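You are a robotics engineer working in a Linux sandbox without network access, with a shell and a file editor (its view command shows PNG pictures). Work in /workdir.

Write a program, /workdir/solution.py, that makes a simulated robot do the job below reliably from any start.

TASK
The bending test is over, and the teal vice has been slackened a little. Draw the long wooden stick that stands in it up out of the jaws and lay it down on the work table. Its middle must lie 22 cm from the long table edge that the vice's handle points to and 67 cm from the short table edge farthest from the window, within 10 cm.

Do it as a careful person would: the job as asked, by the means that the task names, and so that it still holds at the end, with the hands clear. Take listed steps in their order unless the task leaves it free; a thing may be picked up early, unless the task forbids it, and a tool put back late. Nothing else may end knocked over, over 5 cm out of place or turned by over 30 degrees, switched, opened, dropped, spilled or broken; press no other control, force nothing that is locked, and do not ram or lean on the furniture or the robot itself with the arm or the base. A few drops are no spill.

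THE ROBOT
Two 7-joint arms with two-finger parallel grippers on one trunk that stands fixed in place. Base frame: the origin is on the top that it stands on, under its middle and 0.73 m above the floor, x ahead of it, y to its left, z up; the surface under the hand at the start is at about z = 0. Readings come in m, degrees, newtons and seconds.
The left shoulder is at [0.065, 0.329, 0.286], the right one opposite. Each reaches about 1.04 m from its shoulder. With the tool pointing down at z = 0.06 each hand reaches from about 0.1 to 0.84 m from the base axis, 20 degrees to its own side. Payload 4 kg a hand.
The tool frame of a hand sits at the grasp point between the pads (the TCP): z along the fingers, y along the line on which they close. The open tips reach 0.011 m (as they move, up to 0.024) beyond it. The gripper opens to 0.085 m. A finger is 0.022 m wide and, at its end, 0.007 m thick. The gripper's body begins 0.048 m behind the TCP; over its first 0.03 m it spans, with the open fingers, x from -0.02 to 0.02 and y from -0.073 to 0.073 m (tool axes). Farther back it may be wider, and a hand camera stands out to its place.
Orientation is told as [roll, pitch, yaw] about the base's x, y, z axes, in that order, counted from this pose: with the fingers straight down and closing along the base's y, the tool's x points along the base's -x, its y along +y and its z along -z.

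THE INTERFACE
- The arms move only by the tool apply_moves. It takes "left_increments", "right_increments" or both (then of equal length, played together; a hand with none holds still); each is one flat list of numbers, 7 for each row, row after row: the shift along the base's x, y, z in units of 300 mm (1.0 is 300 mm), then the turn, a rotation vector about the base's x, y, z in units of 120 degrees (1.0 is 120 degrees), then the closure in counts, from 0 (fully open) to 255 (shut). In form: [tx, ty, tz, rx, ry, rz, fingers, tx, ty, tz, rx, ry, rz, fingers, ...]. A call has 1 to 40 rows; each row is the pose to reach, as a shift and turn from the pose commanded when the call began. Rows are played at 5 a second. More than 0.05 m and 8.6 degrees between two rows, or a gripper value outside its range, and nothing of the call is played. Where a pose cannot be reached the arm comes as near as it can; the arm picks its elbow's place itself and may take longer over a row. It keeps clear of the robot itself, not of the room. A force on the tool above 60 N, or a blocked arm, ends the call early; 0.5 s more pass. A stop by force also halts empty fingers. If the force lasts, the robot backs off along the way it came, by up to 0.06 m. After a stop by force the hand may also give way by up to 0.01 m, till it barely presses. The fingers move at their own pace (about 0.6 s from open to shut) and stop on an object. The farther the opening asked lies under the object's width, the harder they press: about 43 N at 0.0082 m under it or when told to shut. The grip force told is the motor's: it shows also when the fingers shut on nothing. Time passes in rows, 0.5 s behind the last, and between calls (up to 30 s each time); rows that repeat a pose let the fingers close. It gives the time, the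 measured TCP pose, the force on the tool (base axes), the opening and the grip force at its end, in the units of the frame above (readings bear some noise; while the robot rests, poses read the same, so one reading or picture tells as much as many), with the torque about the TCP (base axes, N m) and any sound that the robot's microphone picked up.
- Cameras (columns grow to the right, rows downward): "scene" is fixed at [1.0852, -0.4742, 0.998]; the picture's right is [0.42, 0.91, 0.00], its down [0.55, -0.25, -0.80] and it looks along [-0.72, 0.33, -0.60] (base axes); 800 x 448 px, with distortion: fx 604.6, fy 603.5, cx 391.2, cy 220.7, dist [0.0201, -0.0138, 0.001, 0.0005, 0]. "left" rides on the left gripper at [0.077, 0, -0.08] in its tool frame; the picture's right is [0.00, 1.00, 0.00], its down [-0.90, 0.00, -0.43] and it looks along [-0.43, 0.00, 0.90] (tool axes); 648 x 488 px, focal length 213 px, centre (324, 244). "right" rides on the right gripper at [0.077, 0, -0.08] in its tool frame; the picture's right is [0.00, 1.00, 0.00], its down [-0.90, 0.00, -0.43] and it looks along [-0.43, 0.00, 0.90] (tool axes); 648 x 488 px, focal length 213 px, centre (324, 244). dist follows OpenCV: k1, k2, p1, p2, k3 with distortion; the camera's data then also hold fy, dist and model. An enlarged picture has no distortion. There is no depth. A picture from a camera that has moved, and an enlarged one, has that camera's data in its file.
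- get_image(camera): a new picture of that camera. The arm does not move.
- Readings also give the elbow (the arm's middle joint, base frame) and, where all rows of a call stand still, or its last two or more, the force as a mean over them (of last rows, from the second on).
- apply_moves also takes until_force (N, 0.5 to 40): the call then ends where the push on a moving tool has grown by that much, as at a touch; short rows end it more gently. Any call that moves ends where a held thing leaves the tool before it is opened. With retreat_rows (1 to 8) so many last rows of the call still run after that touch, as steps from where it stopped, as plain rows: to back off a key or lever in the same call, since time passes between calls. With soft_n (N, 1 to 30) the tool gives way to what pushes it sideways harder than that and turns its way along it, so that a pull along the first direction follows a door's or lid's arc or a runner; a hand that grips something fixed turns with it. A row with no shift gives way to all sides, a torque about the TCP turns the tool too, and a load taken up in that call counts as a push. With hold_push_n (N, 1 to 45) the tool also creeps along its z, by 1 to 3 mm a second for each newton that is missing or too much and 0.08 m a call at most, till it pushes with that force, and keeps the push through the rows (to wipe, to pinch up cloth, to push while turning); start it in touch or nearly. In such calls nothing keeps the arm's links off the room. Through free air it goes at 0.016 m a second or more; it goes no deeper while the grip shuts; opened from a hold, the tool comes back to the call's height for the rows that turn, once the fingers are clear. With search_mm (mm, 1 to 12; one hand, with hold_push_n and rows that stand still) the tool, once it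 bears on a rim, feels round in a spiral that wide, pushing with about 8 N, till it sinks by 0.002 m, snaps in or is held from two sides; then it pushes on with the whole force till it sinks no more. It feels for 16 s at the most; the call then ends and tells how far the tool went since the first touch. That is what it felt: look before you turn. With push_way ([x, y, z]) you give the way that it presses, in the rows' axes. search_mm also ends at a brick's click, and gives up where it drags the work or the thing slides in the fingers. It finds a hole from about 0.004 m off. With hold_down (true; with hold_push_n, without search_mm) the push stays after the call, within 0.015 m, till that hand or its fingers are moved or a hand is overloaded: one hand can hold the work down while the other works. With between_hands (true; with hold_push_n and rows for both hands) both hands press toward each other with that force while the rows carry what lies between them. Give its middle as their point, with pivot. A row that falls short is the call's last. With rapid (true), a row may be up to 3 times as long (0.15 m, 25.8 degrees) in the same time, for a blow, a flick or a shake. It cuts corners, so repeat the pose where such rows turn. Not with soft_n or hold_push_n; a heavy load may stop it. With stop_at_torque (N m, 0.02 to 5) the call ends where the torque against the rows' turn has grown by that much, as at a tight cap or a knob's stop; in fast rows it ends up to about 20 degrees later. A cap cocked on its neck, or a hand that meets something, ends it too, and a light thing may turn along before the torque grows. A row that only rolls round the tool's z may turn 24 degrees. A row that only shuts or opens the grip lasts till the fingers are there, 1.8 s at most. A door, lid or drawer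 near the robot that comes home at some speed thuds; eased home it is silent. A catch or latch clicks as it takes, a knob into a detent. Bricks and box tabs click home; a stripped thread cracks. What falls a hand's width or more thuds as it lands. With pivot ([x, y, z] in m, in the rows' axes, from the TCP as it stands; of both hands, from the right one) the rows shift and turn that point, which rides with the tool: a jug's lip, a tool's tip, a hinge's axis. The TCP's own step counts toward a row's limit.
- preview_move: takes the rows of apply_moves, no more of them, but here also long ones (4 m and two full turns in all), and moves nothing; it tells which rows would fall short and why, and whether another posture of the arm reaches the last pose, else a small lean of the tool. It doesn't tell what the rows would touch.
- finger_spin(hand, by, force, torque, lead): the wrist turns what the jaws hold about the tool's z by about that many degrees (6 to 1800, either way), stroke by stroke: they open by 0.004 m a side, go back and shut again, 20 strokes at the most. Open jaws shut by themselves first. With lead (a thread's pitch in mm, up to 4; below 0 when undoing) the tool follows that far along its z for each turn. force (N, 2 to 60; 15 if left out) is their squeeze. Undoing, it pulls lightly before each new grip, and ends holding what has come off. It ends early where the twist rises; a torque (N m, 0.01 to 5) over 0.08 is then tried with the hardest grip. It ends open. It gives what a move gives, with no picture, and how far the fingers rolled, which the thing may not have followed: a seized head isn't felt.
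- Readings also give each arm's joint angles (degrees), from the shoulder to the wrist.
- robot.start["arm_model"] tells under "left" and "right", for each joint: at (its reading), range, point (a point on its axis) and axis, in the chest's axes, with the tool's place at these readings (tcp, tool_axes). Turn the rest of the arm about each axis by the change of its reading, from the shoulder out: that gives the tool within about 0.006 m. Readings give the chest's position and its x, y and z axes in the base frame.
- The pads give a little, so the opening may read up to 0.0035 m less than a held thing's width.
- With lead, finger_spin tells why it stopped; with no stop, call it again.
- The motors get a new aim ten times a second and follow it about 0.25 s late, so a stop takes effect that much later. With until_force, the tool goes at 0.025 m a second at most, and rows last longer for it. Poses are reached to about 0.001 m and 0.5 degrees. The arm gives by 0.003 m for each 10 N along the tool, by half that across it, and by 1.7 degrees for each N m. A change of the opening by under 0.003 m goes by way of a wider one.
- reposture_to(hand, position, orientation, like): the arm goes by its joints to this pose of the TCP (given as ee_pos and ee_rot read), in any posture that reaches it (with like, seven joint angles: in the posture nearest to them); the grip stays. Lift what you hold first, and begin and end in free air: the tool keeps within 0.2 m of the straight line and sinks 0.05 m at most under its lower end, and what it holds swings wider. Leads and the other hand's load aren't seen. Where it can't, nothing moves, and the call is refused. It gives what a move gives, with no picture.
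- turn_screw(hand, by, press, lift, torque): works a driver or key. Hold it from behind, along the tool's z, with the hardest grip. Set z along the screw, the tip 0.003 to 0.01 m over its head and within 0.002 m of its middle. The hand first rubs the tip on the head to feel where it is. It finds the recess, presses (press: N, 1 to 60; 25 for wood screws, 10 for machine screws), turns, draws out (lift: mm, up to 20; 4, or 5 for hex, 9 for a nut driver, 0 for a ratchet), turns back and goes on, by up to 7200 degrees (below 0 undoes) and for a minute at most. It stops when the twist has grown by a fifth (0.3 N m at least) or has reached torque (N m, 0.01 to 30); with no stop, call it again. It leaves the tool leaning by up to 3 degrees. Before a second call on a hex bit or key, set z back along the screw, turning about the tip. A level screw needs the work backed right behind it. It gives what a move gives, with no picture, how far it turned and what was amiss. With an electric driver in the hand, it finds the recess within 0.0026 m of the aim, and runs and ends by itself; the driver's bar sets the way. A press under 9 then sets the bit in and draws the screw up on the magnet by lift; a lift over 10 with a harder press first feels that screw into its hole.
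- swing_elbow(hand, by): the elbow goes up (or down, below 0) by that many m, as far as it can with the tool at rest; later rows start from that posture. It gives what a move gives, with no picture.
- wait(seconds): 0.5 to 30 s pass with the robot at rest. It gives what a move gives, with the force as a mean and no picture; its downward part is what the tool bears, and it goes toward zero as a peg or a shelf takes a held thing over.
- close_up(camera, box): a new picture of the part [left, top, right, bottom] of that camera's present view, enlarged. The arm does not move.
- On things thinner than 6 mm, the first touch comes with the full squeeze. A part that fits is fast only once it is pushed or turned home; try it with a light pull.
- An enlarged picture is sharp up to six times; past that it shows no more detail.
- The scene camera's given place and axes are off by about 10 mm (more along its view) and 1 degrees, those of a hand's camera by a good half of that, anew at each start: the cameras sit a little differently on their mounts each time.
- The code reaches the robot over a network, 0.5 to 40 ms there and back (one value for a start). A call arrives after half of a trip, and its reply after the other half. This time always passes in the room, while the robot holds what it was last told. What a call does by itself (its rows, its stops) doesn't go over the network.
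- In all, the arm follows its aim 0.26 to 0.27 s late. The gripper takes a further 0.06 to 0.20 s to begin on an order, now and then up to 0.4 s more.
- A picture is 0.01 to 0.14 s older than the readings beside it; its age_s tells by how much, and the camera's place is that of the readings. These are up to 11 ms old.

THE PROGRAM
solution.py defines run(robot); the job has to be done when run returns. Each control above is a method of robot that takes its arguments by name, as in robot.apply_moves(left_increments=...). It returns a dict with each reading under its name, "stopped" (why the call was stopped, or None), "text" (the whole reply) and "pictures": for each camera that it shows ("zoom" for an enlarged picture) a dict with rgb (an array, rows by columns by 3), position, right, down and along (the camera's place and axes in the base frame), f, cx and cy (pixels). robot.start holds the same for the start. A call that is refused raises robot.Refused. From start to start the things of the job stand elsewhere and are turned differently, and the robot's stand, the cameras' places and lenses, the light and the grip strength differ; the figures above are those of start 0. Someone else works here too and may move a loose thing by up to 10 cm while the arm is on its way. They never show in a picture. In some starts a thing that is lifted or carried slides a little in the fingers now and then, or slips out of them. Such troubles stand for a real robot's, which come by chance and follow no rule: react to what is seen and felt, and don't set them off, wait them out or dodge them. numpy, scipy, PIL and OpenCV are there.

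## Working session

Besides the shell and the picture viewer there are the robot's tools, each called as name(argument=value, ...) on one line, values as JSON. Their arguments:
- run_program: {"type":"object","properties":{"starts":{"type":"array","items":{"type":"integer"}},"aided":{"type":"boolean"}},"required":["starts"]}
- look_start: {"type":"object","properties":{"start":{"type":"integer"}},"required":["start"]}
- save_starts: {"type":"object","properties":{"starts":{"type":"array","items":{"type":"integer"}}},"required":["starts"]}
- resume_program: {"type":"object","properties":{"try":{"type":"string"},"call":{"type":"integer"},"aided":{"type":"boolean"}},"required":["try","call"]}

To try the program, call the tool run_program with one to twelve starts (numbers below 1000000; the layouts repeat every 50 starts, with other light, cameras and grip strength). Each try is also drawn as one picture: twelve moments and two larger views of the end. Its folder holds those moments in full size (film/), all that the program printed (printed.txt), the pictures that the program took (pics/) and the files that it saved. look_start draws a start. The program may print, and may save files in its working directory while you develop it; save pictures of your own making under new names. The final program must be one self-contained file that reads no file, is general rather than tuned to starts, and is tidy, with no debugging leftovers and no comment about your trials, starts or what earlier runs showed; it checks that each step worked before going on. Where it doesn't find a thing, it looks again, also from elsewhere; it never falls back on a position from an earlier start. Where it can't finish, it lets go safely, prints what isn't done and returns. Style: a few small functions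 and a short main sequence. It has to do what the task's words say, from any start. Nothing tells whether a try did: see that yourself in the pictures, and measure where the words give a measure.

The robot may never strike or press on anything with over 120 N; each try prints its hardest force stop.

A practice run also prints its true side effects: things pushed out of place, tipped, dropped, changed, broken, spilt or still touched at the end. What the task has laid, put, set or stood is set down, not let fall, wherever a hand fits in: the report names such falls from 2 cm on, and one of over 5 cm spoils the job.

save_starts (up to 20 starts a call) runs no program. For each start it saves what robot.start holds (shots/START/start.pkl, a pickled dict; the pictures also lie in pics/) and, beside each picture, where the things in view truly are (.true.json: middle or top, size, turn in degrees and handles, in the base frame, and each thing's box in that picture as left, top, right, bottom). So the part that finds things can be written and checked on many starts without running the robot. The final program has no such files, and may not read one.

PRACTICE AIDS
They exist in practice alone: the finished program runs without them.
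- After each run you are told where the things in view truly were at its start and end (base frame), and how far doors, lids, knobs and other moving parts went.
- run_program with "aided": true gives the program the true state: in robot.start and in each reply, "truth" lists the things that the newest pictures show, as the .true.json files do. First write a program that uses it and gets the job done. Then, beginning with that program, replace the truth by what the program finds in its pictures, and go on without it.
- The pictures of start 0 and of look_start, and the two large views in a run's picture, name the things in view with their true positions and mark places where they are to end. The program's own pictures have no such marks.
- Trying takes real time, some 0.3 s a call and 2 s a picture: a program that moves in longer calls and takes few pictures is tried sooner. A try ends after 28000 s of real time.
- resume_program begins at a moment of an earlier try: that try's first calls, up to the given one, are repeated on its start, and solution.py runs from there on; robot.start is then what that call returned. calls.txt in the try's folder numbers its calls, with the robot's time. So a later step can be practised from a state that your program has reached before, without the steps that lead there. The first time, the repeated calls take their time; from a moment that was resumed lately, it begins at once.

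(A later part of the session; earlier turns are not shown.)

View /workdir/runs/016_start25/pics/053_right.png

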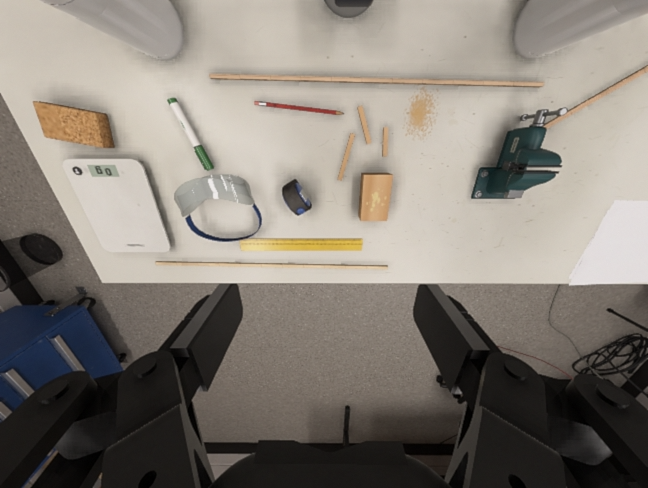

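run_program(starts=[32,33,34,35,36,37,38,39,40,41,42,43])

```text
start 32: the program ran to its end; ended at 88 s after 43 calls; force stops 0; side effects: none; picture: runs/017_start32/film.png
truly, at the start (base frame, m): long wooden stick middle [0.335, 0.272, 0.308], turned 0.0 degrees; work table top [0.285, -0.14, 0.0], turned 0.0 degrees; long wooden stick middle [0.335, 0.272, 0.475], turned to -0.0 degrees (shut 0.0, open 100.0); long wooden stick middle [0.335, 0.272, 0.531], turned to -0.0 degrees (shut 0.0, open 100.0); long wooden stick middle [0.335, 0.272, 0.419], turned to -0.0 degrees (shut 0.0, open 100.0); long wooden stick middle [0.335, 0.272, 0.587], turned to 0.0 degrees (shut 0.0, open 100.0); long wooden stick middle [0.335, 0.272, 0.363], turned to -0.0 degrees (shut 0.0, open 100.0); long wooden stick middle [0.335, 0.272, 0.252], turned to 0.0 degrees (shut 0.0, open 100.0); long wooden stick middle [0.334, 0.272, 0.196], turned to 0.0 degrees (shut 0.0, open 100.0); long wooden stick middle [0.334, 0.272, 0.14], turned to 0.0 degrees (shut 0.0, open 100.0); long wooden stick middle [0.334, 0.272, 0.084], turned to 0.0 degrees (shut 0.0, open 100.0); pine block middle [0.4, 0.02, 0.019], turned 0.0 degrees
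truly, at the end (base frame, m): long wooden stick middle [0.145, -0.038, 0.005], turned 0.0 degrees; work table top [0.285, -0.14, 0.0], turned 0.0 degrees; long wooden stick middle [0.145, -0.094, 0.005], turned to -0.0 degrees (shut 0.0, open 100.0); pencil middle [0.23, -0.14, 0.004], turned 84.0 degrees; long wooden stick middle [0.145, -0.149, 0.005], turned to -0.0 degrees (shut 0.0, open 100.0); stick offcut middle [0.26, -0.01, 0.003], turned 20.0 degrees; long wooden stick middle [0.145, 0.018, 0.005], turned to 0.0 degrees (shut 0.0, open 100.0); long wooden stick middle [0.145, -0.205, 0.005], turned to -0.0 degrees (shut 0.0, open 100.0); stick offcut middle [0.32, -0.045, 0.003], turned -15.0 degrees; stick offcut middle [0.29, 0.035, 0.003], turned 5.0 degrees; long wooden stick middle [0.145, 0.074, 0.005], turned to 0.0 degrees (shut 0.0, open 100.0); tape measure middle [0.4, -0.15, 0.033], turned 30.0 degrees; long wooden stick middle [0.145, -0.261, 0.005], turned to 0.0 degrees (shut 0.0, open 100.0); short wooden stick middle [0.114, 0.502, 0.003], turned -57.0 degrees; short wooden stick middle [0.147, 0.452, 0.003], turned to -0.0 degrees (shut 0.0, open 100.0); short wooden stick middle [0.081, 0.552, 0.003], turned to 0.0 degrees (shut 0.0, open 100.0)
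truly, parts that move: long wooden stick turns from 0 (shut) to 100 (open) degrees: -0 at the start, -0 to -0 on the way, -0 at the end; long wooden stick turns from 0 (shut) to 100 (open) degrees: -0 at the start, -0 to -0 on the way, -0 at the end; long wooden stick turns from 0 (shut) to 100 (open) degrees: -0 at the start, -0 to -0 on the way, -0 at the end; long wooden stick turns from 0 (shut) to 100 (open) degrees: 0 at the start, 0 to 0 on the way, 0 at the end; long wooden stick turns from 0 (shut) to 100 (open) degrees: -0 at the start, -0 to -0 on the way, -0 at the end; long wooden stick turns from 0 (shut) to 100 (open) degrees: 0 at the start, 0 to 0 on the way, 0 at the end; long wooden stick turns from 0 (shut) to 100 (open) degrees: 0 at the start, 0 to 0 on the way, 0 at the end; long wooden stick turns from 0 (shut) to 100 (open) degrees: 0 at the start, 0 to 0 on the way, -0 at the end
Done: the stick lies on the table, its middle 0 cm from the goal.

start 33: the program ran to its end; ended at 90 s after 45 calls; force stops 0; side effects: none; picture: runs/017_start33/film.png
truly, at the start (base frame, m): long wooden stick middle [0.335, 0.322, 0.308], turned 0.0 degrees; work table top [0.285, -0.09, 0.0], turned 0.0 degrees; long wooden stick middle [0.335, 0.322, 0.419], turned to -0.0 degrees (shut 0.0, open 100.0); long wooden stick middle [0.335, 0.322, 0.475], turned to -0.0 degrees (shut 0.0, open 100.0); long wooden stick middle [0.335, 0.322, 0.363], turned to -0.0 degrees (shut 0.0, open 100.0); long wooden stick middle [0.335, 0.322, 0.531], turned to -0.0 degrees (shut 0.0, open 100.0); long wooden stick middle [0.335, 0.322, 0.587], turned to 0.0 degrees (shut 0.0, open 100.0); long wooden stick middle [0.335, 0.322, 0.252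], turned to 0.0 degrees (shut 0.0, open 100.0); long wooden stick middle [0.334, 0.322, 0.196], turned to 0.0 degrees (shut 0.0, open 100.0); long wooden stick middle [0.334, 0.322, 0.14], turned to 0.0 degrees (shut 0.0, open 100.0); long wooden stick middle [0.334, 0.322, 0.084], turned to 0.0 degrees (shut 0.0, open 100.0); vice jaw middle [0.31, 0.344, 0.047], slid to 0.0065 (shut 0.0, open 0.036); vice handle middle [0.251, 0.344, 0.05], turned to 780.0 degrees (shut 0.0, open 4368.0); long wooden stick middle [0.334, 0.322, 0.028], turned to 0.0 degrees (shut 0.0, open 100.0); pine block middle [0.4, 0.07, 0.019], turned 0.0 degrees; tape measure middle [0.4, -0.1, 0.033], turned 30.0 degrees
truly, at the end (base frame, m): long wooden stick middle [0.146, 0.011, 0.005], turned 0.0 degrees; work table top [0.285, -0.09, 0.0], turned 0.0 degrees; long wooden stick middle [0.146, -0.101, 0.005], turned to 0.0 degrees (shut 0.0, open 100.0); pencil middle [0.23, -0.09, 0.004], turned 84.0 degrees; long wooden stick middle [0.146, -0.045, 0.005], turned to 0.0 degrees (shut 0.0, open 100.0); long wooden stick middle [0.145, -0.157, 0.005], turned to 0.0 degrees (shut 0.0, open 100.0); long wooden stick middle [0.145, -0.212, 0.005], turned to 0.0 degrees (shut 0.0, open 100.0); stick offcut middle [0.26, 0.04, 0.003], turned 20.0 degrees; long wooden stick middle [0.147, 0.067, 0.005], turned to -0.0 degrees (shut 0.0, open 100.0); tape measure middle [0.4, -0.1, 0.033], turned 30.0 degrees; stick offcut middle [0.32, 0.005, 0.003], turned -15.0 degrees; short wooden stick middle [0.12, 0.602, 0.003], turned to 0.0 degrees (shut 0.0, open 100.0); short wooden stick middle [0.153, 0.552, 0.003], turned -57.0 degrees; short wooden stick middle [0.088, 0.653, 0.003],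 turned to 0.0 degrees (shut 0.0, open 100.0); long wooden stick middle [0.145, -0.268, 0.005], turned to 0.0 degrees (shut 0.0, open 100.0); stick offcut middle [0.29, 0.085, 0.003], turned 5.0 degrees
truly, parts that move: long wooden stick turns from 0 (shut) to 100 (open) degrees: -0 at the start, -0 to -0 on the way, 0 at the end; long wooden stick turns from 0 (shut) to 100 (open) degrees: -0 at the start, -0 to -0 on the way, -0 at the end; long wooden stick turns from 0 (shut) to 100 (open) degrees: -0 at the start, -0 to -0 on the way, 0 at the end; long wooden stick turns from 0 (shut) to 100 (open) degrees: -0 at the start, -0 to -0 on the way, -0 at the end; long wooden stick turns from 0 (shut) to 100 (open) degrees: 0 at the start, 0 to 0 on the way, 0 at the end; long wooden stick turns from 0 (shut) to 100 (open) degrees: 0 at the start, -0.1 to 0 on the way, -0.1 at the end; long wooden stick turns from 0 (shut) to 100 (open) degrees: 0 at the start, -0.1 to 0 on the way, -0.1 at the end; long wooden stick turns from 0 (shut) to 100 (open) degrees: 0 at the start, 0 to 0 on the way, 0 at the end
Done: the stick lies on the table, its middle 1 cm from the goal.

start 34: the program ran to its end; ended at 95 s after 48 calls; force stops 0; side effects: none; picture: runs/017_start34/film.png
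truly, at the start (base frame, m): long wooden stick middle [0.335, 0.272, 0.308], turned 0.0 degrees; work table top [0.285, -0.14, 0.0], turned 0.0 degrees; long wooden stick middle [0.335, 0.272, 0.475], turned to -0.0 degrees (shut 0.0, open 100.0); long wooden stick middle [0.335, 0.272, 0.419], turned to -0.0 degrees (shut 0.0, open 100.0); long wooden stick middle [0.335, 0.272, 0.531], turned to -0.0 degrees (shut 0.0, open 100.0); long wooden stick middle [0.335, 0.272, 0.363], turned to -0.0 degrees (shut 0.0, open 100.0); long wooden stick middle [0.335, 0.272, 0.587], turned to 0.0 degrees (shut 0.0, open 100.0); long wooden stick middle [0.335, 0.272, 0.252], turned to 0.0 degrees (shut 0.0, open 100.0); long wooden stick middle [0.334, 0.272, 0.196], turned to 0.0 degrees (shut 0.0, open 100.0); long wooden stick middle [0.334, 0.272, 0.14], turned to 0.0 degrees (shut 0.0, open 100.0); long wooden stick middle [0.334, 0.272, 0.084], turned to 0.0 degrees (shut 0.0, open 100.0); vice jaw middle [0.31, 0.294, 0.047], slid to 0.0065 (shut 0.0, open 0.036); vice handle middle [0.251, 0.294, 0.05], turned to 780.0 degrees (shut 0.0, open 4368.0)
truly, at the end (base frame, m): long wooden stick middle [0.144, -0.044, 0.005], turned 0.0 degrees; work table top [0.285, -0.14, 0.0], turned 0.0 degrees; long wooden stick middle [0.144, -0.099, 0.005], turned to 0.0 degrees (shut 0.0, open 100.0); pencil middle [0.23, -0.14, 0.004], turned 84.0 degrees; long wooden stick middle [0.144, -0.155, 0.005], turned to 0.0 degrees (shut 0.0, open 100.0); long wooden stick middle [0.143, 0.012, 0.005], turned to -0.0 degrees (shut 0.0, open 100.0); stick offcut middle [0.26, -0.01, 0.003], turned 20.0 degrees; stick offcut middle [0.32, -0.045, 0.003], turned -15.0 degrees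; long wooden stick middle [0.144, -0.211, 0.005], turned to 0.0 degrees (shut 0.0, open 100.0); long wooden stick middle [0.143, 0.068, 0.005], turned to -0.0 degrees (shut 0.0, open 100.0); stick offcut middle [0.29, 0.035, 0.003], turned 5.0 degrees; tape measure middle [0.4, -0.15, 0.033], turned 30.0 degrees; long wooden stick middle [0.145, -0.267, 0.005], turned to 0.0 degrees (shut 0.0, open 100.0); pine block middle [0.4, 0.02, 0.019], turned 0.0 degrees; long wooden stick middle [0.143, 0.124, 0.005], turned to -0.0 degrees (shut 0.0, open 100.0)
truly, parts that move: long wooden stick turns from 0 (shut) to 100 (open) degrees: -0 at the start, -0 to -0 on the way, -0 at the end; long wooden stick turns from 0 (shut) to 100 (open) degrees: -0 at the start, -0 to -0 on the way, -0 at the end; long wooden stick turns from 0 (shut) to 100 (open) degrees: -0 at the start, -0 to -0 on the way, -0 at the end; long wooden stick turns from 0 (shut) to 100 (open) degrees: -0 at the start, -0 to -0 on the way, -0 at the end; long wooden stick turns from 0 (shut) to 100 (open) degrees: 0 at the start, 0 to 0 on the way, 0 at the end; long wooden stick turns from 0 (shut) to 100 (open) degrees: 0 at the start, 0 to 0 on the way, 0 at the end; long wooden stick turns from 0 (shut) to 100 (open) degrees: 0 at the start, 0 to 0 on the way, 0 at the end; long wooden stick turns from 0 (shut) to 100 (open) degrees: 0 at the start, 0 to 0.2 on the way, 0 at the end
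Done: the stick lies on the table, its middle 1 cm from the goal.

start 35: the program ran to its end; ended at 96 s after 48 calls; force stops 0; side effects: none; picture: runs/017_start35/film.png
truly, at the start (base frame, m): long wooden stick middle [0.285, 0.272, 0.308], turned 0.0 degrees; work table top [0.235, -0.14, 0.0], turned 0.0 degrees; long wooden stick middle [0.285, 0.272, 0.475], turned to -0.0 degrees (shut 0.0, open 100.0); long wooden stick middle [0.285, 0.272, 0.531], turned to -0.0 degrees (shut 0.0, open 100.0); long wooden stick middle [0.285, 0.272, 0.419], turned to -0.0 degrees (shut 0.0, open 100.0); long wooden stick middle [0.285, 0.272, 0.587], turned to 0.0 degrees (shut 0.0, open 100.0); long wooden stick middle [0.285, 0.272, 0.363], turned to -0.0 degrees (shut 0.0, open 100.0); long wooden stick middle [0.285, 0.272, 0.252], turned to 0.0 degrees (shut 0.0, open 100.0); long wooden stick middle [0.284, 0.272, 0.196], turned to 0.0 degrees (shut 0.0, open 100.0); long wooden stick middle [0.284, 0.272, 0.14], turned to 0.0 degrees (shut 0.0, open 100.0); long wooden stick middle [0.284, 0.272, 0.084], turned to 0.0 degrees (shut 0.0, open 100.0); pine block middle [0.35, 0.02, 0.019], turned 0.0 degrees; spare wooden stick middle [0.541, 0.049, 0.003], turned to -0.0 degrees (shut 0.0, open 100.0); spare wooden stick middle [0.539, -0.006, 0.003], turned to -0.0 degrees (shut 0.0, open 100.0); vice jaw middle [0.26, 0.294, 0.047], slid to 0.0065 (shut 0.0, open 0.036); spare wooden stick middle [0.538, -0.062, 0.003], turned to -0.0 degrees (shut 0.0, open 100.0)
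truly, at the end (base frame, m): long wooden stick middle [0.137, -0.055, 0.005], turned 0.0 degrees; work table top [0.235, -0.14, 0.0], turned 0.0 degrees; long wooden stick middle [0.136, -0.111, 0.005], turned to -0.0 degrees (shut 0.0, open 100.0); pencil middle [0.18, -0.14, 0.004], turned 84.0 degrees; stick offcut middle [0.21, -0.01, 0.003], turned 20.0 degrees; stick offcut middle [0.27, -0.045, 0.003], turned -15.0 degrees; long wooden stick middle [0.137, 0.001, 0.005], turned to 0.0 degrees (shut 0.0, open 100.0); long wooden stick middle [0.136, -0.167, 0.005], turned to -0.0 degrees (shut 0.0, open 100.0); tape measure middle [0.35, -0.15, 0.033], turned 30.0 degrees; stick offcut middle [0.24, 0.035, 0.003], turned 5.0 degrees; long wooden stick middle [0.137, 0.057, 0.005], turned to 0.0 degrees (shut 0.0, open 100.0); long wooden stick middle [0.136, -0.222, 0.005], turned to -0.0 degrees (shut 0.0, open 100.0); pine block middle [0.35, 0.02, 0.019], turned 0.0 degrees; long wooden stick middle [0.137, 0.113, 0.005], turned to 0.0 degrees (shut 0.0, open 100.0); long wooden stick middle [0.136, -0.278, 0.005], turned to -0.0 degrees (shut 0.0, open 100.0); short wooden stick middle [0.262, 0.603, 0.003], turned to 0.0 degrees (shut 0.0, open 100.0)
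truly, parts that move: long wooden stick turns from 0 (shut) to 100 (open) degrees: -0 at the start, -0 to -0 on the way, -0 at the end; long wooden stick turns from 0 (shut) to 100 (open) degrees: -0 at the start, -0 to -0 on the way, -0 at the end; long wooden stick turns from 0 (shut) to 100 (open) degrees: -0 at the start, -0 to -0 on the way, -0 at the end; long wooden stick turns from 0 (shut) to 100 (open) degrees: 0 at the start, 0 to 0 on the way, 0 at the end; long wooden stick turns from 0 (shut) to 100 (open) degrees: -0 at the start, -0 to -0 on the way, -0 at the end; long wooden stick turns from 0 (shut) to 100 (open) degrees: 0 at the start, 0 to 0 on the way, 0 at the end; long wooden stick turns from 0 (shut) to 100 (open) degrees: 0 at the start, 0 to 0 on the way, 0 at the end; long wooden stick turns from 0 (shut) to 100 (open) degrees: 0 at the start, 0 to 0.2 on the way, 0.1 at the end
Done: the stick lies on the table, its middle 4 cm from the goal.

start 36: the program ran to its end; ended at 97 s after 48 calls; force stops 0; side effects: none; picture: runs/017_start36/film.png
truly, at the start (base frame, m): long wooden stick middle [0.335, 0.272, 0.308], turned 0.0 degrees; work table top [0.285, -0.14, 0.0], turned 0.0 degrees; long wooden stick middle [0.335, 0.272, 0.419], turned to -0.0 degrees (shut 0.0, open 100.0); long wooden stick middle [0.335, 0.272, 0.475], turned to -0.0 degrees (shut 0.0, open 100.0); long wooden stick middle [0.335, 0.272, 0.363], turned to -0.0 degrees (shut 0.0, open 100.0); long wooden stick middle [0.335, 0.272, 0.531], turned to -0.0 degrees (shut 0.0, open 100.0); long wooden stick middle [0.335, 0.272, 0.587], turned to 0.0 degrees (shut 0.0, open 100.0); long wooden stick middle [0.335, 0.272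, 0.252], turned to 0.0 degrees (shut 0.0, open 100.0); long wooden stick middle [0.334, 0.272, 0.196], turned to 0.0 degrees (shut 0.0, open 100.0); long wooden stick middle [0.334, 0.272, 0.14], turned to 0.0 degrees (shut 0.0, open 100.0); long wooden stick middle [0.334, 0.272, 0.084], turned to 0.0 degrees (shut 0.0, open 100.0); pine block middle [0.4, 0.02, 0.019], turned 0.0 degrees; vice jaw middle [0.31, 0.294, 0.047], slid to 0.0065 (shut 0.0, open 0.036); tape measure middle [0.4, -0.15, 0.033], turned 30.0 degrees; vice handle middle [0.251, 0.294, 0.05], turned to 780.0 degrees (shut 0.0, open 4368.0); long wooden stick middle [0.334, 0.272, 0.028], turned to 0.0 degrees (shut 0.0, open 100.0)
truly, at the end (base frame, m): long wooden stick middle [0.143, -0.035, 0.005], turned -1.0 degrees; work table top [0.285, -0.14, 0.0], turned 0.0 degrees; long wooden stick middle [0.142, -0.09, 0.005], turned to -0.0 degrees (shut 0.0, open 100.0); pencil middle [0.23, -0.14, 0.004], turned 84.0 degrees; long wooden stick middle [0.142, -0.146, 0.005], turned to -0.0 degrees (shut 0.0, open 100.0); stick offcut middle [0.26, -0.01, 0.003], turned 20.0 degrees; long wooden stick middle [0.143, 0.021, 0.005], turned to 0.0 degrees (shut 0.0, open 100.0); long wooden stick middle [0.141, -0.202, 0.005], turned to -0.0 degrees (shut 0.0, open 100.0); stick offcut middle [0.32, -0.045, 0.003], turned -15.0 degrees; stick offcut middle [0.29, 0.035, 0.003], turned 5.0 degrees; long wooden stick middle [0.144, 0.077, 0.005], turned to 0.0 degrees (shut 0.0, open 100.0); tape measure middle [0.4, -0.15, 0.033], turned 30.0 degrees; long wooden stick middle [0.141, -0.258, 0.005], turned to -0.0 degrees (shut 0.0, open 100.0); pine block middle [0.4, 0.02, 0.019], turned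 0.0 degrees
truly, parts that move: long wooden stick turns from 0 (shut) to 100 (open) degrees: -0 at the start, -0 to -0 on the way, -0 at the end; long wooden stick turns from 0 (shut) to 100 (open) degrees: -0 at the start, -0 to -0 on the way, -0 at the end; long wooden stick turns from 0 (shut) to 100 (open) degrees: -0 at the start, -0 to -0 on the way, -0 at the end; long wooden stick turns from 0 (shut) to 100 (open) degrees: -0 at the start, -0 to -0 on the way, -0 at the end; long wooden stick turns from 0 (shut) to 100 (open) degrees: 0 at the start, 0 to 0 on the way, 0 at the end; long wooden stick turns from 0 (shut) to 100 (open) degrees: 0 at the start, 0 to 0 on the way, 0 at the end; long wooden stick turns from 0 (shut) to 100 (open) degrees: 0 at the start, 0 to 0 on the way, 0 at the end; long wooden stick turns from 0 (shut) to 100 (open) degrees: 0 at the start, 0 to 0 on the way, 0 at the end
Done: the stick lies on the table, its middle 0 cm from the goal.

start 37: the program ran to its end; ended at 96 s after 47 calls; force stops 0; side effects: none; picture: runs/017_start37/film.png
truly, at the start (base frame, m): long wooden stick middle [0.335, 0.322, 0.308], turned 0.0 degrees; work table top [0.285, -0.09, 0.0], turned 0.0 degrees; long wooden stick middle [0.335, 0.322, 0.475], turned to -0.0 degrees (shut 0.0, open 100.0); long wooden stick middle [0.335, 0.322, 0.531], turned to -0.0 degrees (shut 0.0, open 100.0); long wooden stick middle [0.335, 0.322, 0.419], turned to -0.0 degrees (shut 0.0, open 100.0); long wooden stick middle [0.335, 0.322, 0.587], turned to 0.0 degrees (shut 0.0, open 100.0); long wooden stick middle [0.335, 0.322, 0.363], turned to -0.0 degrees (shut 0.0, open 100.0); long wooden stick middle [0.335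, 0.322, 0.252], turned to 0.0 degrees (shut 0.0, open 100.0); long wooden stick middle [0.334, 0.322, 0.196], turned to 0.0 degrees (shut 0.0, open 100.0); long wooden stick middle [0.334, 0.322, 0.14], turned to 0.0 degrees (shut 0.0, open 100.0); pine block middle [0.4, 0.07, 0.019], turned 0.0 degrees; long wooden stick middle [0.334, 0.322, 0.084], turned to 0.0 degrees (shut 0.0, open 100.0); tape measure middle [0.4, -0.1, 0.033], turned 30.0 degrees; spare wooden stick middle [0.589, 0.044, 0.003], turned to -0.0 degrees (shut 0.0, open 100.0); spare wooden stick middle [0.591, 0.099, 0.003], turned to -0.0 degrees (shut 0.0, open 100.0); stick offcut middle [0.32, 0.005, 0.003], turned -15.0 degrees
truly, at the end (base frame, m): long wooden stick middle [0.148, 0.002, 0.005], turned 0.0 degrees; work table top [0.285, -0.09, 0.0], turned 0.0 degrees; pencil middle [0.23, -0.09, 0.004], turned 84.0 degrees; long wooden stick middle [0.147, -0.054, 0.005], turned to -0.0 degrees (shut 0.0, open 100.0); long wooden stick middle [0.147, -0.11, 0.005], turned to 0.0 degrees (shut 0.0, open 100.0); long wooden stick middle [0.147, -0.166, 0.005], turned to 0.0 degrees (shut 0.0, open 100.0); stick offcut middle [0.26, 0.04, 0.003], turned 20.0 degrees; long wooden stick middle [0.148, 0.058, 0.005], turned to 0.0 degrees (shut 0.0, open 100.0); long wooden stick middle [0.146, -0.222, 0.005], turned to 0.0 degrees (shut 0.0, open 100.0); tape measure middle [0.4, -0.1, 0.033], turned 30.0 degrees; stick offcut middle [0.32, 0.005, 0.003], turned -15.0 degrees; stick offcut middle [0.29, 0.085, 0.003], turned 5.0 degrees; long wooden stick middle [0.148, 0.113, 0.005], turned to 0.0 degrees (shut 0.0, open 100.0); long wooden stick middle [0.146, -0.278, 0.005], turned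 to 0.0 degrees (shut 0.0, open 100.0); short wooden stick middle [0.255, 0.623, 0.003], turned to -0.0 degrees (shut 0.0, open 100.0); short wooden stick middle [0.223, 0.674, 0.003], turned to -0.0 degrees (shut 0.0, open 100.0)
truly, parts that move: long wooden stick turns from 0 (shut) to 100 (open) degrees: -0 at the start, -0 to -0 on the way, -0 at the end; long wooden stick turns from 0 (shut) to 100 (open) degrees: -0 at the start, -0 to -0 on the way, -0 at the end; long wooden stick turns from 0 (shut) to 100 (open) degrees: -0 at the start, -0 to -0 on the way, -0 at the end; long wooden stick turns from 0 (shut) to 100 (open) degrees: 0 at the start, 0 to 0 on the way, 0 at the end; long wooden stick turns from 0 (shut) to 100 (open) degrees: -0 at the start, -0 to -0 on the way, 0 at the end; long wooden stick turns from 0 (shut) to 100 (open) degrees: 0 at the start, 0 to 0.1 on the way, 0 at the end; long wooden stick turns from 0 (shut) to 100 (open) degrees: 0 at the start, 0 to 0 on the way, 0 at the end; long wooden stick turns from 0 (shut) to 100 (open) degrees: 0 at the start, 0 to 0 on the way, 0 at the end
Done: the stick lies on the table, its middle 0 cm from the goal.

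start 38: the program ran to its end; ended at 103 s after 52 calls; force stops 0; side effects: none; picture: runs/017_start38/film.png
truly, at the start (base frame, m): long wooden stick middle [0.335, 0.272, 0.308], turned 0.0 degrees; work table top [0.285, -0.14, 0.0], turned 0.0 degrees; long wooden stick middle [0.335, 0.272, 0.419], turned to -0.0 degrees (shut 0.0, open 100.0); long wooden stick middle [0.335, 0.272, 0.475], turned to -0.0 degrees (shut 0.0, open 100.0); long wooden stick middle [0.335, 0.272, 0.363], turned to -0.0 degrees (shut 0.0, open 100.0); long wooden stick middle [0.335, 0.272, 0.531], turned to -0.0 degrees (shut 0.0, open 100.0); long wooden stick middle [0.335, 0.272, 0.587], turned to 0.0 degrees (shut 0.0, open 100.0); long wooden stick middle [0.335, 0.272, 0.252], turned to 0.0 degrees (shut 0.0, open 100.0); long wooden stick middle [0.334, 0.272, 0.196], turned to 0.0 degrees (shut 0.0, open 100.0); long wooden stick middle [0.334, 0.272, 0.14], turned to 0.0 degrees (shut 0.0, open 100.0); long wooden stick middle [0.334, 0.272, 0.084], turned to 0.0 degrees (shut 0.0, open 100.0); vice jaw middle [0.31, 0.294, 0.047], slid to 0.0065 (shut 0.0, open 0.036); vice handle middle [0.251, 0.294, 0.05], turned to 780.0 degrees (shut 0.0, open 4368.0); short wooden stick middle [0.361, 0.452, 0.003], turned to -0.0 degrees (shut 0.0, open 100.0); short wooden stick middle [0.328, 0.502, 0.003], turned -57.0 degrees; short wooden stick middle [0.393, 0.401, 0.003], turned to -0.0 degrees (shut 0.0, open 100.0)
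truly, at the end (base frame, m): long wooden stick middle [0.143, -0.045, 0.005], turned -1.0 degrees; work table top [0.285, -0.14, 0.0], turned 0.0 degrees; long wooden stick middle [0.142, -0.101, 0.005], turned to -0.0 degrees (shut 0.0, open 100.0); pencil middle [0.23, -0.14, 0.004], turned 84.0 degrees; long wooden stick middle [0.141, -0.157, 0.005], turned to -0.0 degrees (shut 0.0, open 100.0); long wooden stick middle [0.144, 0.011, 0.005], turned to -0.0 degrees (shut 0.0, open 100.0); stick offcut middle [0.26, -0.01, 0.003], turned 20.0 degrees; stick offcut middle [0.32, -0.045, 0.003], turned -15.0 degrees; long wooden stick middle [0.14, -0.213, 0.005], turned to -0.0 degrees (shut 0.0, open 100.0); long wooden stick middle [0.146, 0.067, 0.005], turned to -0.0 degrees (shut 0.0, open 100.0); stick offcut middle [0.29, 0.035, 0.003], turned 5.0 degrees; short wooden stick middle [0.263, 0.603, 0.003], turned to 0.0 degrees (shut 0.0, open 100.0); tape measure middle [0.4, -0.15, 0.033], turned 30.0 degrees; short wooden stick middle [0.295, 0.552, 0.003], turned to 0.0 degrees (shut 0.0, open 100.0); long wooden stick middle [0.139, -0.269, 0.005], turned to 0.0 degrees (shut 0.0, open 100.0); long wooden stick middle [0.147, 0.122, 0.005], turned to -0.0 degrees (shut 0.0, open 100.0)
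truly, parts that move: long wooden stick turns from 0 (shut) to 100 (open) degrees: -0 at the start, -0 to -0 on the way, 0 at the end; long wooden stick turns from 0 (shut) to 100 (open) degrees: -0 at the start, -0 to -0 on the way, 0 at the end; long wooden stick turns from 0 (shut) to 100 (open) degrees: -0 at the start, -0 to -0 on the way, 0 at the end; long wooden stick turns from 0 (shut) to 100 (open) degrees: -0 at the start, -0 to -0 on the way, 0 at the end; long wooden stick turns from 0 (shut) to 100 (open) degrees: 0 at the start, 0 to 0 on the way, 0 at the end; long wooden stick turns from 0 (shut) to 100 (open) degrees: 0 at the start, 0 to 0 on the way, 0 at the end; long wooden stick turns from 0 (shut) to 100 (open) degrees: 0 at the start, 0 to 0 on the way, 0 at the end; long wooden stick turns from 0 (shut) to 100 (open) degrees: 0 at the start, 0 to 0 on the way, 0 at the end
Done: the stick lies on the table, its middle 0 cm from the goal.

start 39: the program ran to its end; ended at 92 s after 45 calls; force stops 0; side effects: none; picture: runs/017_start39/film.png
truly, at the start (base frame, m): long wooden stick middle [0.335, 0.272, 0.308], turned 0.0 degrees; work table top [0.285, -0.14, 0.0], turned 0.0 degrees; long wooden stick middle [0.335, 0.272, 0.531], turned to -0.0 degrees (shut 0.0, open 100.0); long wooden stick middle [0.335, 0.272, 0.475], turned to -0.0 degrees (shut 0.0, open 100.0); long wooden stick middle [0.335, 0.272, 0.587], turned to 0.0 degrees (shut 0.0, open 100.0); long wooden stick middle [0.335, 0.272, 0.419], turned to -0.0 degrees (shut 0.0, open 100.0); long wooden stick middle [0.335, 0.272, 0.363], turned to -0.0 degrees (shut 0.0, open 100.0); long wooden stick middle [0.335, 0.272, 0.252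], turned to 0.0 degrees (shut 0.0, open 100.0); long wooden stick middle [0.334, 0.272, 0.196], turned to 0.0 degrees (shut 0.0, open 100.0); long wooden stick middle [0.334, 0.272, 0.14], turned to 0.0 degrees (shut 0.0, open 100.0); pine block middle [0.4, 0.02, 0.019], turned 0.0 degrees; tape measure middle [0.4, -0.15, 0.033], turned 30.0 degrees; spare wooden stick middle [0.589, -0.006, 0.003], turned to -0.0 degrees (shut 0.0, open 100.0); spare wooden stick middle [0.591, 0.049, 0.003], turned to -0.0 degrees (shut 0.0, open 100.0); long wooden stick middle [0.334, 0.272, 0.084], turned to 0.0 degrees (shut 0.0, open 100.0); spare wooden stick middle [0.588, -0.062, 0.003], turned to -0.0 degrees (shut 0.0, open 100.0)
truly, at the end (base frame, m): long wooden stick middle [0.145, -0.04, 0.005], turned 0.0 degrees; work table top [0.285, -0.14, 0.0], turned 0.0 degrees; long wooden stick middle [0.146, -0.096, 0.005], turned to 0.0 degrees (shut 0.0, open 100.0); pencil middle [0.23, -0.14, 0.004], turned 84.0 degrees; long wooden stick middle [0.146, -0.152, 0.005], turned to 0.0 degrees (shut 0.0, open 100.0); stick offcut middle [0.26, -0.01, 0.003], turned 20.0 degrees; long wooden stick middle [0.145, 0.016, 0.005], turned to -0.0 degrees (shut 0.0, open 100.0); long wooden stick middle [0.146, -0.208, 0.005], turned to 0.0 degrees (shut 0.0, open 100.0); stick offcut middle [0.32, -0.045, 0.003], turned -15.0 degrees; stick offcut middle [0.29, 0.035, 0.003], turned 5.0 degrees; long wooden stick middle [0.145, 0.072, 0.005], turned to -0.0 degrees (shut 0.0, open 100.0); tape measure middle [0.4, -0.15, 0.033], turned 30.0 degrees; long wooden stick middle [0.147, -0.263, 0.005], turned to 0.0 degrees (shut 0.0, open 100.0); short wooden stick middle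 [0.125, 0.424, 0.003], turned to 0.0 degrees (shut 0.0, open 100.0); pine block middle [0.4, 0.02, 0.019], turned 0.0 degrees; long wooden stick middle [0.145, 0.128, 0.005], turned to -0.0 degrees (shut 0.0, open 100.0)
truly, parts that move: long wooden stick turns from 0 (shut) to 100 (open) degrees: -0 at the start, -0 to -0 on the way, -0 at the end; long wooden stick turns from 0 (shut) to 100 (open) degrees: -0 at the start, -0 to -0 on the way, -0 at the end; long wooden stick turns from 0 (shut) to 100 (open) degrees: 0 at the start, 0 to 0 on the way, 0 at the end; long wooden stick turns from 0 (shut) to 100 (open) degrees: -0 at the start, -0 to -0 on the way, -0 at the end; long wooden stick turns from 0 (shut) to 100 (open) degrees: -0 at the start, -0 to -0 on the way, 0 at the end; long wooden stick turns from 0 (shut) to 100 (open) degrees: 0 at the start, 0 to 0 on the way, 0 at the end; long wooden stick turns from 0 (shut) to 100 (open) degrees: 0 at the start, 0 to 0 on the way, 0 at the end; long wooden stick turns from 0 (shut) to 100 (open) degrees: 0 at the start, 0 to 0 on the way, 0 at the end
Done: the stick lies on the table, its middle 0 cm from the goal.

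start 40: the program ran to its end; ended at 87 s after 43 calls; force stops 0; side effects: none; picture: runs/017_start40/film.png
truly, at the start (base frame, m): long wooden stick middle [0.335, 0.322, 0.308], turned 0.0 degrees; work table top [0.285, -0.09, 0.0], turned 0.0 degrees; long wooden stick middle [0.335, 0.322, 0.475], turned to -0.0 degrees (shut 0.0, open 100.0); long wooden stick middle [0.335, 0.322, 0.419], turned to -0.0 degrees (shut 0.0, open 100.0); long wooden stick middle [0.335, 0.322, 0.531], turned to -0.0 degrees (shut 0.0, open 100.0); long wooden stick middle [0.335, 0.322, 0.363], turned to -0.0 degrees (shut 0.0, open 100.0); long wooden stick middle [0.335, 0.322, 0.587], turned to 0.0 degrees (shut 0.0, open 100.0); long wooden stick middle [0.335, 0.322, 0.252], turned to 0.0 degrees (shut 0.0, open 100.0); long wooden stick middle [0.334, 0.322, 0.196], turned to 0.0 degrees (shut 0.0, open 100.0); long wooden stick middle [0.334, 0.322, 0.14], turned to 0.0 degrees (shut 0.0, open 100.0); long wooden stick middle [0.334, 0.322, 0.084], turned to 0.0 degrees (shut 0.0, open 100.0); vice handle middle [0.251, 0.344, 0.05], turned to 780.0 degrees (shut 0.0, open 4368.0); vice jaw middle [0.31, 0.344, 0.047], slid to 0.0065 (shut 0.0, open 0.036); long wooden stick middle [0.334, 0.322, 0.028], turned to 0.0 degrees (shut 0.0, open 100.0)
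truly, at the end (base frame, m): long wooden stick middle [0.148, 0.014, 0.005], turned 0.0 degrees; work table top [0.285, -0.09, 0.0], turned 0.0 degrees; long wooden stick middle [0.149, -0.098, 0.005], turned to -0.0 degrees (shut 0.0, open 100.0); pencil middle [0.23, -0.09, 0.004], turned 84.0 degrees; long wooden stick middle [0.149, -0.042, 0.005], turned to -0.0 degrees (shut 0.0, open 100.0); long wooden stick middle [0.149, -0.154, 0.005], turned to -0.0 degrees (shut 0.0, open 100.0); long wooden stick middle [0.149, -0.21, 0.005], turned to -0.0 degrees (shut 0.0, open 100.0); stick offcut middle [0.26, 0.04, 0.003], turned 20.0 degrees; tape measure middle [0.4, -0.1, 0.033], turned 30.0 degrees; long wooden stick middle [0.148, 0.07, 0.005], turned to 0.0 degrees (shut 0.0, open 100.0); stick offcut middle [0.32, 0.005, 0.003], turned -15.0 degrees; vice handle middle [0.251, 0.344, 0.05], turned to 780.0 degrees (shut 0.0, open 4368.0); long wooden stick middle [0.149, -0.266, 0.005], turned to -0.0 degrees (shut 0.0, open 100.0); short wooden stick middle [0.114, 0.502, 0.003], turned to -0.0 degrees (shut 0.0, open 100.0); stick offcut middle [0.29, 0.085, 0.003], turned 5.0 degrees; short wooden stick middle [0.146, 0.451, 0.003], turned to -0.0 degrees (shut 0.0, open 100.0)
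truly, parts that move: long wooden stick turns from 0 (shut) to 100 (open) degrees: -0 at the start, -0 to -0 on the way, 0 at the end; long wooden stick turns from 0 (shut) to 100 (open) degrees: -0 at the start, -0 to -0 on the way, 0 at the end; long wooden stick turns from 0 (shut) to 100 (open) degrees: -0 at the start, -0 to -0 on the way, 0 at the end; long wooden stick turns from 0 (shut) to 100 (open) degrees: -0 at the start, -0 to -0 on the way, 0 at the end; long wooden stick turns from 0 (shut) to 100 (open) degrees: 0 at the start, 0 to 0 on the way, 0 at the end; long wooden stick turns from 0 (shut) to 100 (open) degrees: 0 at the start, 0 to 0 on the way, 0 at the end; long wooden stick turns from 0 (shut) to 100 (open) degrees: 0 at the start, 0 to 0 on the way, 0 at the end; long wooden stick turns from 0 (shut) to 100 (open) degrees: 0 at the start, 0 to 0 on the way, 0 at the end
Done: the stick lies on the table, its middle 0 cm from the goal.

start 41: the program ran to its end; ended at 89 s after 45 calls; force stops 0; side effects: none; picture: runs/017_start41/film.png
truly, at the start (base frame, m): long wooden stick middle [0.335, 0.322, 0.308], turned 0.0 degrees; work table top [0.285, -0.09, 0.0], turned 0.0 degrees; long wooden stick middle [0.335, 0.322, 0.475], turned to -0.0 degrees (shut 0.0, open 100.0); long wooden stick middle [0.335, 0.322, 0.419], turned to -0.0 degrees (shut 0.0, open 100.0); long wooden stick middle [0.335, 0.322, 0.531], turned to -0.0 degrees (shut 0.0, open 100.0); long wooden stick middle [0.335, 0.322, 0.363], turned to -0.0 degrees (shut 0.0, open 100.0); long wooden stick middle [0.335, 0.322, 0.587], turned to 0.0 degrees (shut 0.0, open 100.0); long wooden stick middle [0.335, 0.322, 0.252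], turned to 0.0 degrees (shut 0.0, open 100.0); long wooden stick middle [0.334, 0.322, 0.196], turned to 0.0 degrees (shut 0.0, open 100.0); long wooden stick middle [0.334, 0.322, 0.14], turned to 0.0 degrees (shut 0.0, open 100.0); long wooden stick middle [0.334, 0.322, 0.084], turned to 0.0 degrees (shut 0.0, open 100.0); vice jaw middle [0.31, 0.344, 0.047], slid to 0.0065 (shut 0.0, open 0.036); vice handle middle [0.251, 0.344, 0.05], turned to 780.0 degrees (shut 0.0, open 4368.0); pine block middle [0.4, 0.07, 0.019], turned 0.0 degrees
truly, at the end (base frame, m): long wooden stick middle [0.148, -0.002, 0.005], turned 0.0 degrees; work table top [0.285, -0.09, 0.0], turned 0.0 degrees; long wooden stick middle [0.148, -0.058, 0.005], turned to 0.0 degrees (shut 0.0, open 100.0); pencil middle [0.23, -0.09, 0.004], turned 84.0 degrees; long wooden stick middle [0.148, -0.114, 0.005], turned to 0.0 degrees (shut 0.0, open 100.0); long wooden stick middle [0.148, -0.17, 0.005], turned to 0.0 degrees (shut 0.0, open 100.0); long wooden stick middle [0.148, 0.054, 0.005], turned to -0.0 degrees (shut 0.0, open 100.0); stick offcut middle [0.26, 0.04, 0.003], turned 20.0 degrees; long wooden stick middle [0.148, -0.226, 0.005], turned to 0.0 degrees (shut 0.0, open 100.0); tape measure middle [0.4, -0.1, 0.033], turned 30.0 degrees; stick offcut middle [0.32, 0.005, 0.003], turned -15.0 degrees; short wooden stick middle [0.223, 0.599, 0.003], turned to -0.0 degrees (shut 0.0, open 100.0); short wooden stick middle [0.19, 0.649, 0.003], turned -57.0 degrees; long wooden stick middle [0.148, 0.109, 0.005], turned to -0.0 degrees (shut 0.0, open 100.0); stick offcut middle [0.29, 0.085, 0.003], turned 5.0 degrees; long wooden stick middle [0.148, -0.282, 0.005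], turned to 0.0 degrees (shut 0.0, open 100.0)
truly, parts that move: long wooden stick turns from 0 (shut) to 100 (open) degrees: -0 at the start, -0 to -0 on the way, -0 at the end; long wooden stick turns from 0 (shut) to 100 (open) degrees: -0 at the start, -0 to -0 on the way, -0 at the end; long wooden stick turns from 0 (shut) to 100 (open) degrees: -0 at the start, -0 to -0 on the way, -0 at the end; long wooden stick turns from 0 (shut) to 100 (open) degrees: -0 at the start, -0 to -0 on the way, -0 at the end; long wooden stick turns from 0 (shut) to 100 (open) degrees: 0 at the start, 0 to 0 on the way, 0 at the end; long wooden stick turns from 0 (shut) to 100 (open) degrees: 0 at the start, 0 to 0 on the way, 0 at the end; long wooden stick turns from 0 (shut) to 100 (open) degrees: 0 at the start, 0 to 0 on the way, 0 at the end; long wooden stick turns from 0 (shut) to 100 (open) degrees: 0 at the start, 0 to 0.2 on the way, 0 at the end
Done: the stick lies on the table, its middle 1 cm from the goal.

start 42: the program ran to its end; ended at 90 s after 45 calls; force stops 0; side effects: none; picture: runs/017_start42/film.png
truly, at the start (base frame, m): long wooden stick middle [0.335, 0.272, 0.308], turned 0.0 degrees; work table top [0.285, -0.14, 0.0], turned 0.0 degrees; long wooden stick middle [0.335, 0.272, 0.475], turned to -0.0 degrees (shut 0.0, open 100.0); long wooden stick middle [0.335, 0.272, 0.419], turned to -0.0 degrees (shut 0.0, open 100.0); long wooden stick middle [0.335, 0.272, 0.531], turned to -0.0 degrees (shut 0.0, open 100.0); long wooden stick middle [0.335, 0.272, 0.363], turned to -0.0 degrees (shut 0.0, open 100.0); long wooden stick middle [0.335, 0.272, 0.587], turned to 0.0 degrees (shut 0.0, open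 100.0); long wooden stick middle [0.335, 0.272, 0.252], turned to 0.0 degrees (shut 0.0, open 100.0); long wooden stick middle [0.334, 0.272, 0.196], turned to 0.0 degrees (shut 0.0, open 100.0); long wooden stick middle [0.334, 0.272, 0.14], turned to 0.0 degrees (shut 0.0, open 100.0); long wooden stick middle [0.334, 0.272, 0.084], turned to 0.0 degrees (shut 0.0, open 100.0); pine block middle [0.4, 0.02, 0.019], turned 0.0 degrees; vice jaw middle [0.31, 0.294, 0.047], slid to 0.0065 (shut 0.0, open 0.036); vice handle middle [0.251, 0.294, 0.05], turned to 780.0 degrees (shut 0.0, open 4368.0)
truly, at the end (base frame, m): long wooden stick middle [0.149, -0.053, 0.005], turned 0.0 degrees; work table top [0.285, -0.14, 0.0], turned 0.0 degrees; long wooden stick middle [0.15, -0.109, 0.005], turned to 0.0 degrees (shut 0.0, open 100.0); pencil middle [0.23, -0.14, 0.004], turned 84.0 degrees; long wooden stick middle [0.15, -0.165, 0.005], turned to 0.0 degrees (shut 0.0, open 100.0); long wooden stick middle [0.149, 0.003, 0.005], turned to 0.0 degrees (shut 0.0, open 100.0); stick offcut middle [0.26, -0.01, 0.003], turned 20.0 degrees; stick offcut middle [0.32, -0.045, 0.003], turned -15.0 degrees; long wooden stick middle [0.15, -0.221, 0.005], turned to 0.0 degrees (shut 0.0, open 100.0); long wooden stick middle [0.149, 0.059, 0.005], turned to 0.0 degrees (shut 0.0, open 100.0); stick offcut middle [0.29, 0.035, 0.003], turned 5.0 degrees; tape measure middle [0.4, -0.15, 0.033], turned 30.0 degrees; long wooden stick middle [0.15, -0.277, 0.005], turned to 0.0 degrees (shut 0.0, open 100.0); short wooden stick middle [0.118, 0.552, 0.003], turned to 0.0 degrees (shut 0.0, open 100.0); long wooden stick middle [0.149, 0.115, 0.005], turned to 0.0 degrees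 (shut 0.0, open 100.0); pine block middle [0.4, 0.02, 0.019], turned 0.0 degrees
truly, parts that move: long wooden stick turns from 0 (shut) to 100 (open) degrees: -0 at the start, -0 to -0 on the way, -0 at the end; long wooden stick turns from 0 (shut) to 100 (open) degrees: -0 at the start, -0 to -0 on the way, -0 at the end; long wooden stick turns from 0 (shut) to 100 (open) degrees: -0 at the start, -0 to -0 on the way, -0 at the end; long wooden stick turns from 0 (shut) to 100 (open) degrees: -0 at the start, -0 to -0 on the way, -0 at the end; long wooden stick turns from 0 (shut) to 100 (open) degrees: 0 at the start, 0 to 0 on the way, 0 at the end; long wooden stick turns from 0 (shut) to 100 (open) degrees: 0 at the start, 0 to 0 on the way, 0 at the end; long wooden stick turns from 0 (shut) to 100 (open) degrees: 0 at the start, 0 to 0 on the way, 0 at the end; long wooden stick turns from 0 (shut) to 100 (open) degrees: 0 at the start, 0 to 0 on the way, -0 at the end
Done: the stick lies on the table, its middle 1 cm from the goal.

start 43: the program ran to its end; ended at 86 s after 43 calls; force stops 0; side effects: none; picture: runs/017_start43/film.png
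truly, at the start (base frame, m): long wooden stick middle [0.335, 0.272, 0.308], turned 0.0 degrees; work table top [0.285, -0.14, 0.0], turned 0.0 degrees; long wooden stick middle [0.335, 0.272, 0.475], turned to -0.0 degrees (shut 0.0, open 100.0); long wooden stick middle [0.335, 0.272, 0.531], turned to -0.0 degrees (shut 0.0, open 100.0); long wooden stick middle [0.335, 0.272, 0.419], turned to -0.0 degrees (shut 0.0, open 100.0); long wooden stick middle [0.335, 0.272, 0.587], turned to 0.0 degrees (shut 0.0, open 100.0); long wooden stick middle [0.335, 0.272, 0.363], turned to -0.0 degrees (shut 0.0, open 100.0); long wooden stick middle [0.335, 0.272, 0.252], turned to 0.0 degrees (shut 0.0, open 100.0); long wooden stick middle [0.334, 0.272, 0.196], turned to 0.0 degrees (shut 0.0, open 100.0); long wooden stick middle [0.334, 0.272, 0.14], turned to 0.0 degrees (shut 0.0, open 100.0); pine block middle [0.4, 0.02, 0.019], turned 0.0 degrees; long wooden stick middle [0.334, 0.272, 0.084], turned to 0.0 degrees (shut 0.0, open 100.0); tape measure middle [0.4, -0.15, 0.033], turned 30.0 degrees; spare wooden stick middle [0.591, 0.049, 0.003], turned to -0.0 degrees (shut 0.0, open 100.0); spare wooden stick middle [0.589, -0.006, 0.003], turned to -0.0 degrees (shut 0.0, open 100.0); vice handle middle [0.251, 0.294, 0.05], turned to 780.0 degrees (shut 0.0, open 4368.0)
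truly, at the end (base frame, m): long wooden stick middle [0.139, -0.053, 0.005], turned 0.0 degrees; work table top [0.285, -0.14, 0.0], turned 0.0 degrees; long wooden stick middle [0.139, -0.109, 0.005], turned to 0.0 degrees (shut 0.0, open 100.0); pencil middle [0.23, -0.14, 0.004], turned 84.0 degrees; long wooden stick middle [0.138, -0.165, 0.005], turned to 0.0 degrees (shut 0.0, open 100.0); long wooden stick middle [0.139, 0.003, 0.005], turned to -0.0 degrees (shut 0.0, open 100.0); stick offcut middle [0.26, -0.01, 0.003], turned 20.0 degrees; stick offcut middle [0.32, -0.045, 0.003], turned -15.0 degrees; long wooden stick middle [0.138, -0.221, 0.005], turned to 0.0 degrees (shut 0.0, open 100.0); long wooden stick middle [0.14, 0.059, 0.005], turned to -0.0 degrees (shut 0.0, open 100.0); stick offcut middle [0.29, 0.035, 0.003], turned 5.0 degrees; tape measure middle [0.4, -0.15, 0.033], turned 30.0 degrees; long wooden stick middle [0.137, -0.277, 0.005], turned to 0.0 degrees (shut 0.0, open 100.0); long wooden stick middle [0.14, 0.115, 0.005], turned to 0.0 degrees (shut 0.0, open 100.0); pine block middle [0.4, 0.02, 0.019], turned 0.0 degrees; vice handle middle [0.251, 0.294, 0.05], turned to 780.0 degrees (shut 0.0, open 4368.0)
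truly, parts that move: long wooden stick turns from 0 (shut) to 100 (open) degrees: -0 at the start, -0 to -0 on the way, -0 at the end; long wooden stick turns from 0 (shut) to 100 (open) degrees: -0 at the start, -0 to -0 on the way, -0 at the end; long wooden stick turns from 0 (shut) to 100 (open) degrees: -0 at the start, -0 to -0 on the way, -0 at the end; long wooden stick turns from 0 (shut) to 100 (open) degrees: 0 at the start, 0 to 0 on the way, 0 at the end; long wooden stick turns from 0 (shut) to 100 (open) degrees: -0 at the start, -0 to -0 on the way, -0 at the end; long wooden stick turns from 0 (shut) to 100 (open) degrees: 0 at the start, 0 to 0 on the way, 0 at the end; long wooden stick turns from 0 (shut) to 100 (open) degrees: 0 at the start, 0 to 0 on the way, 0 at the end; long wooden stick turns from 0 (shut) to 100 (open) degrees: 0 at the start, 0 to 0 on the way, -0 at the end
Done: the stick lies on the table, its middle 1 cm from the goal.
```

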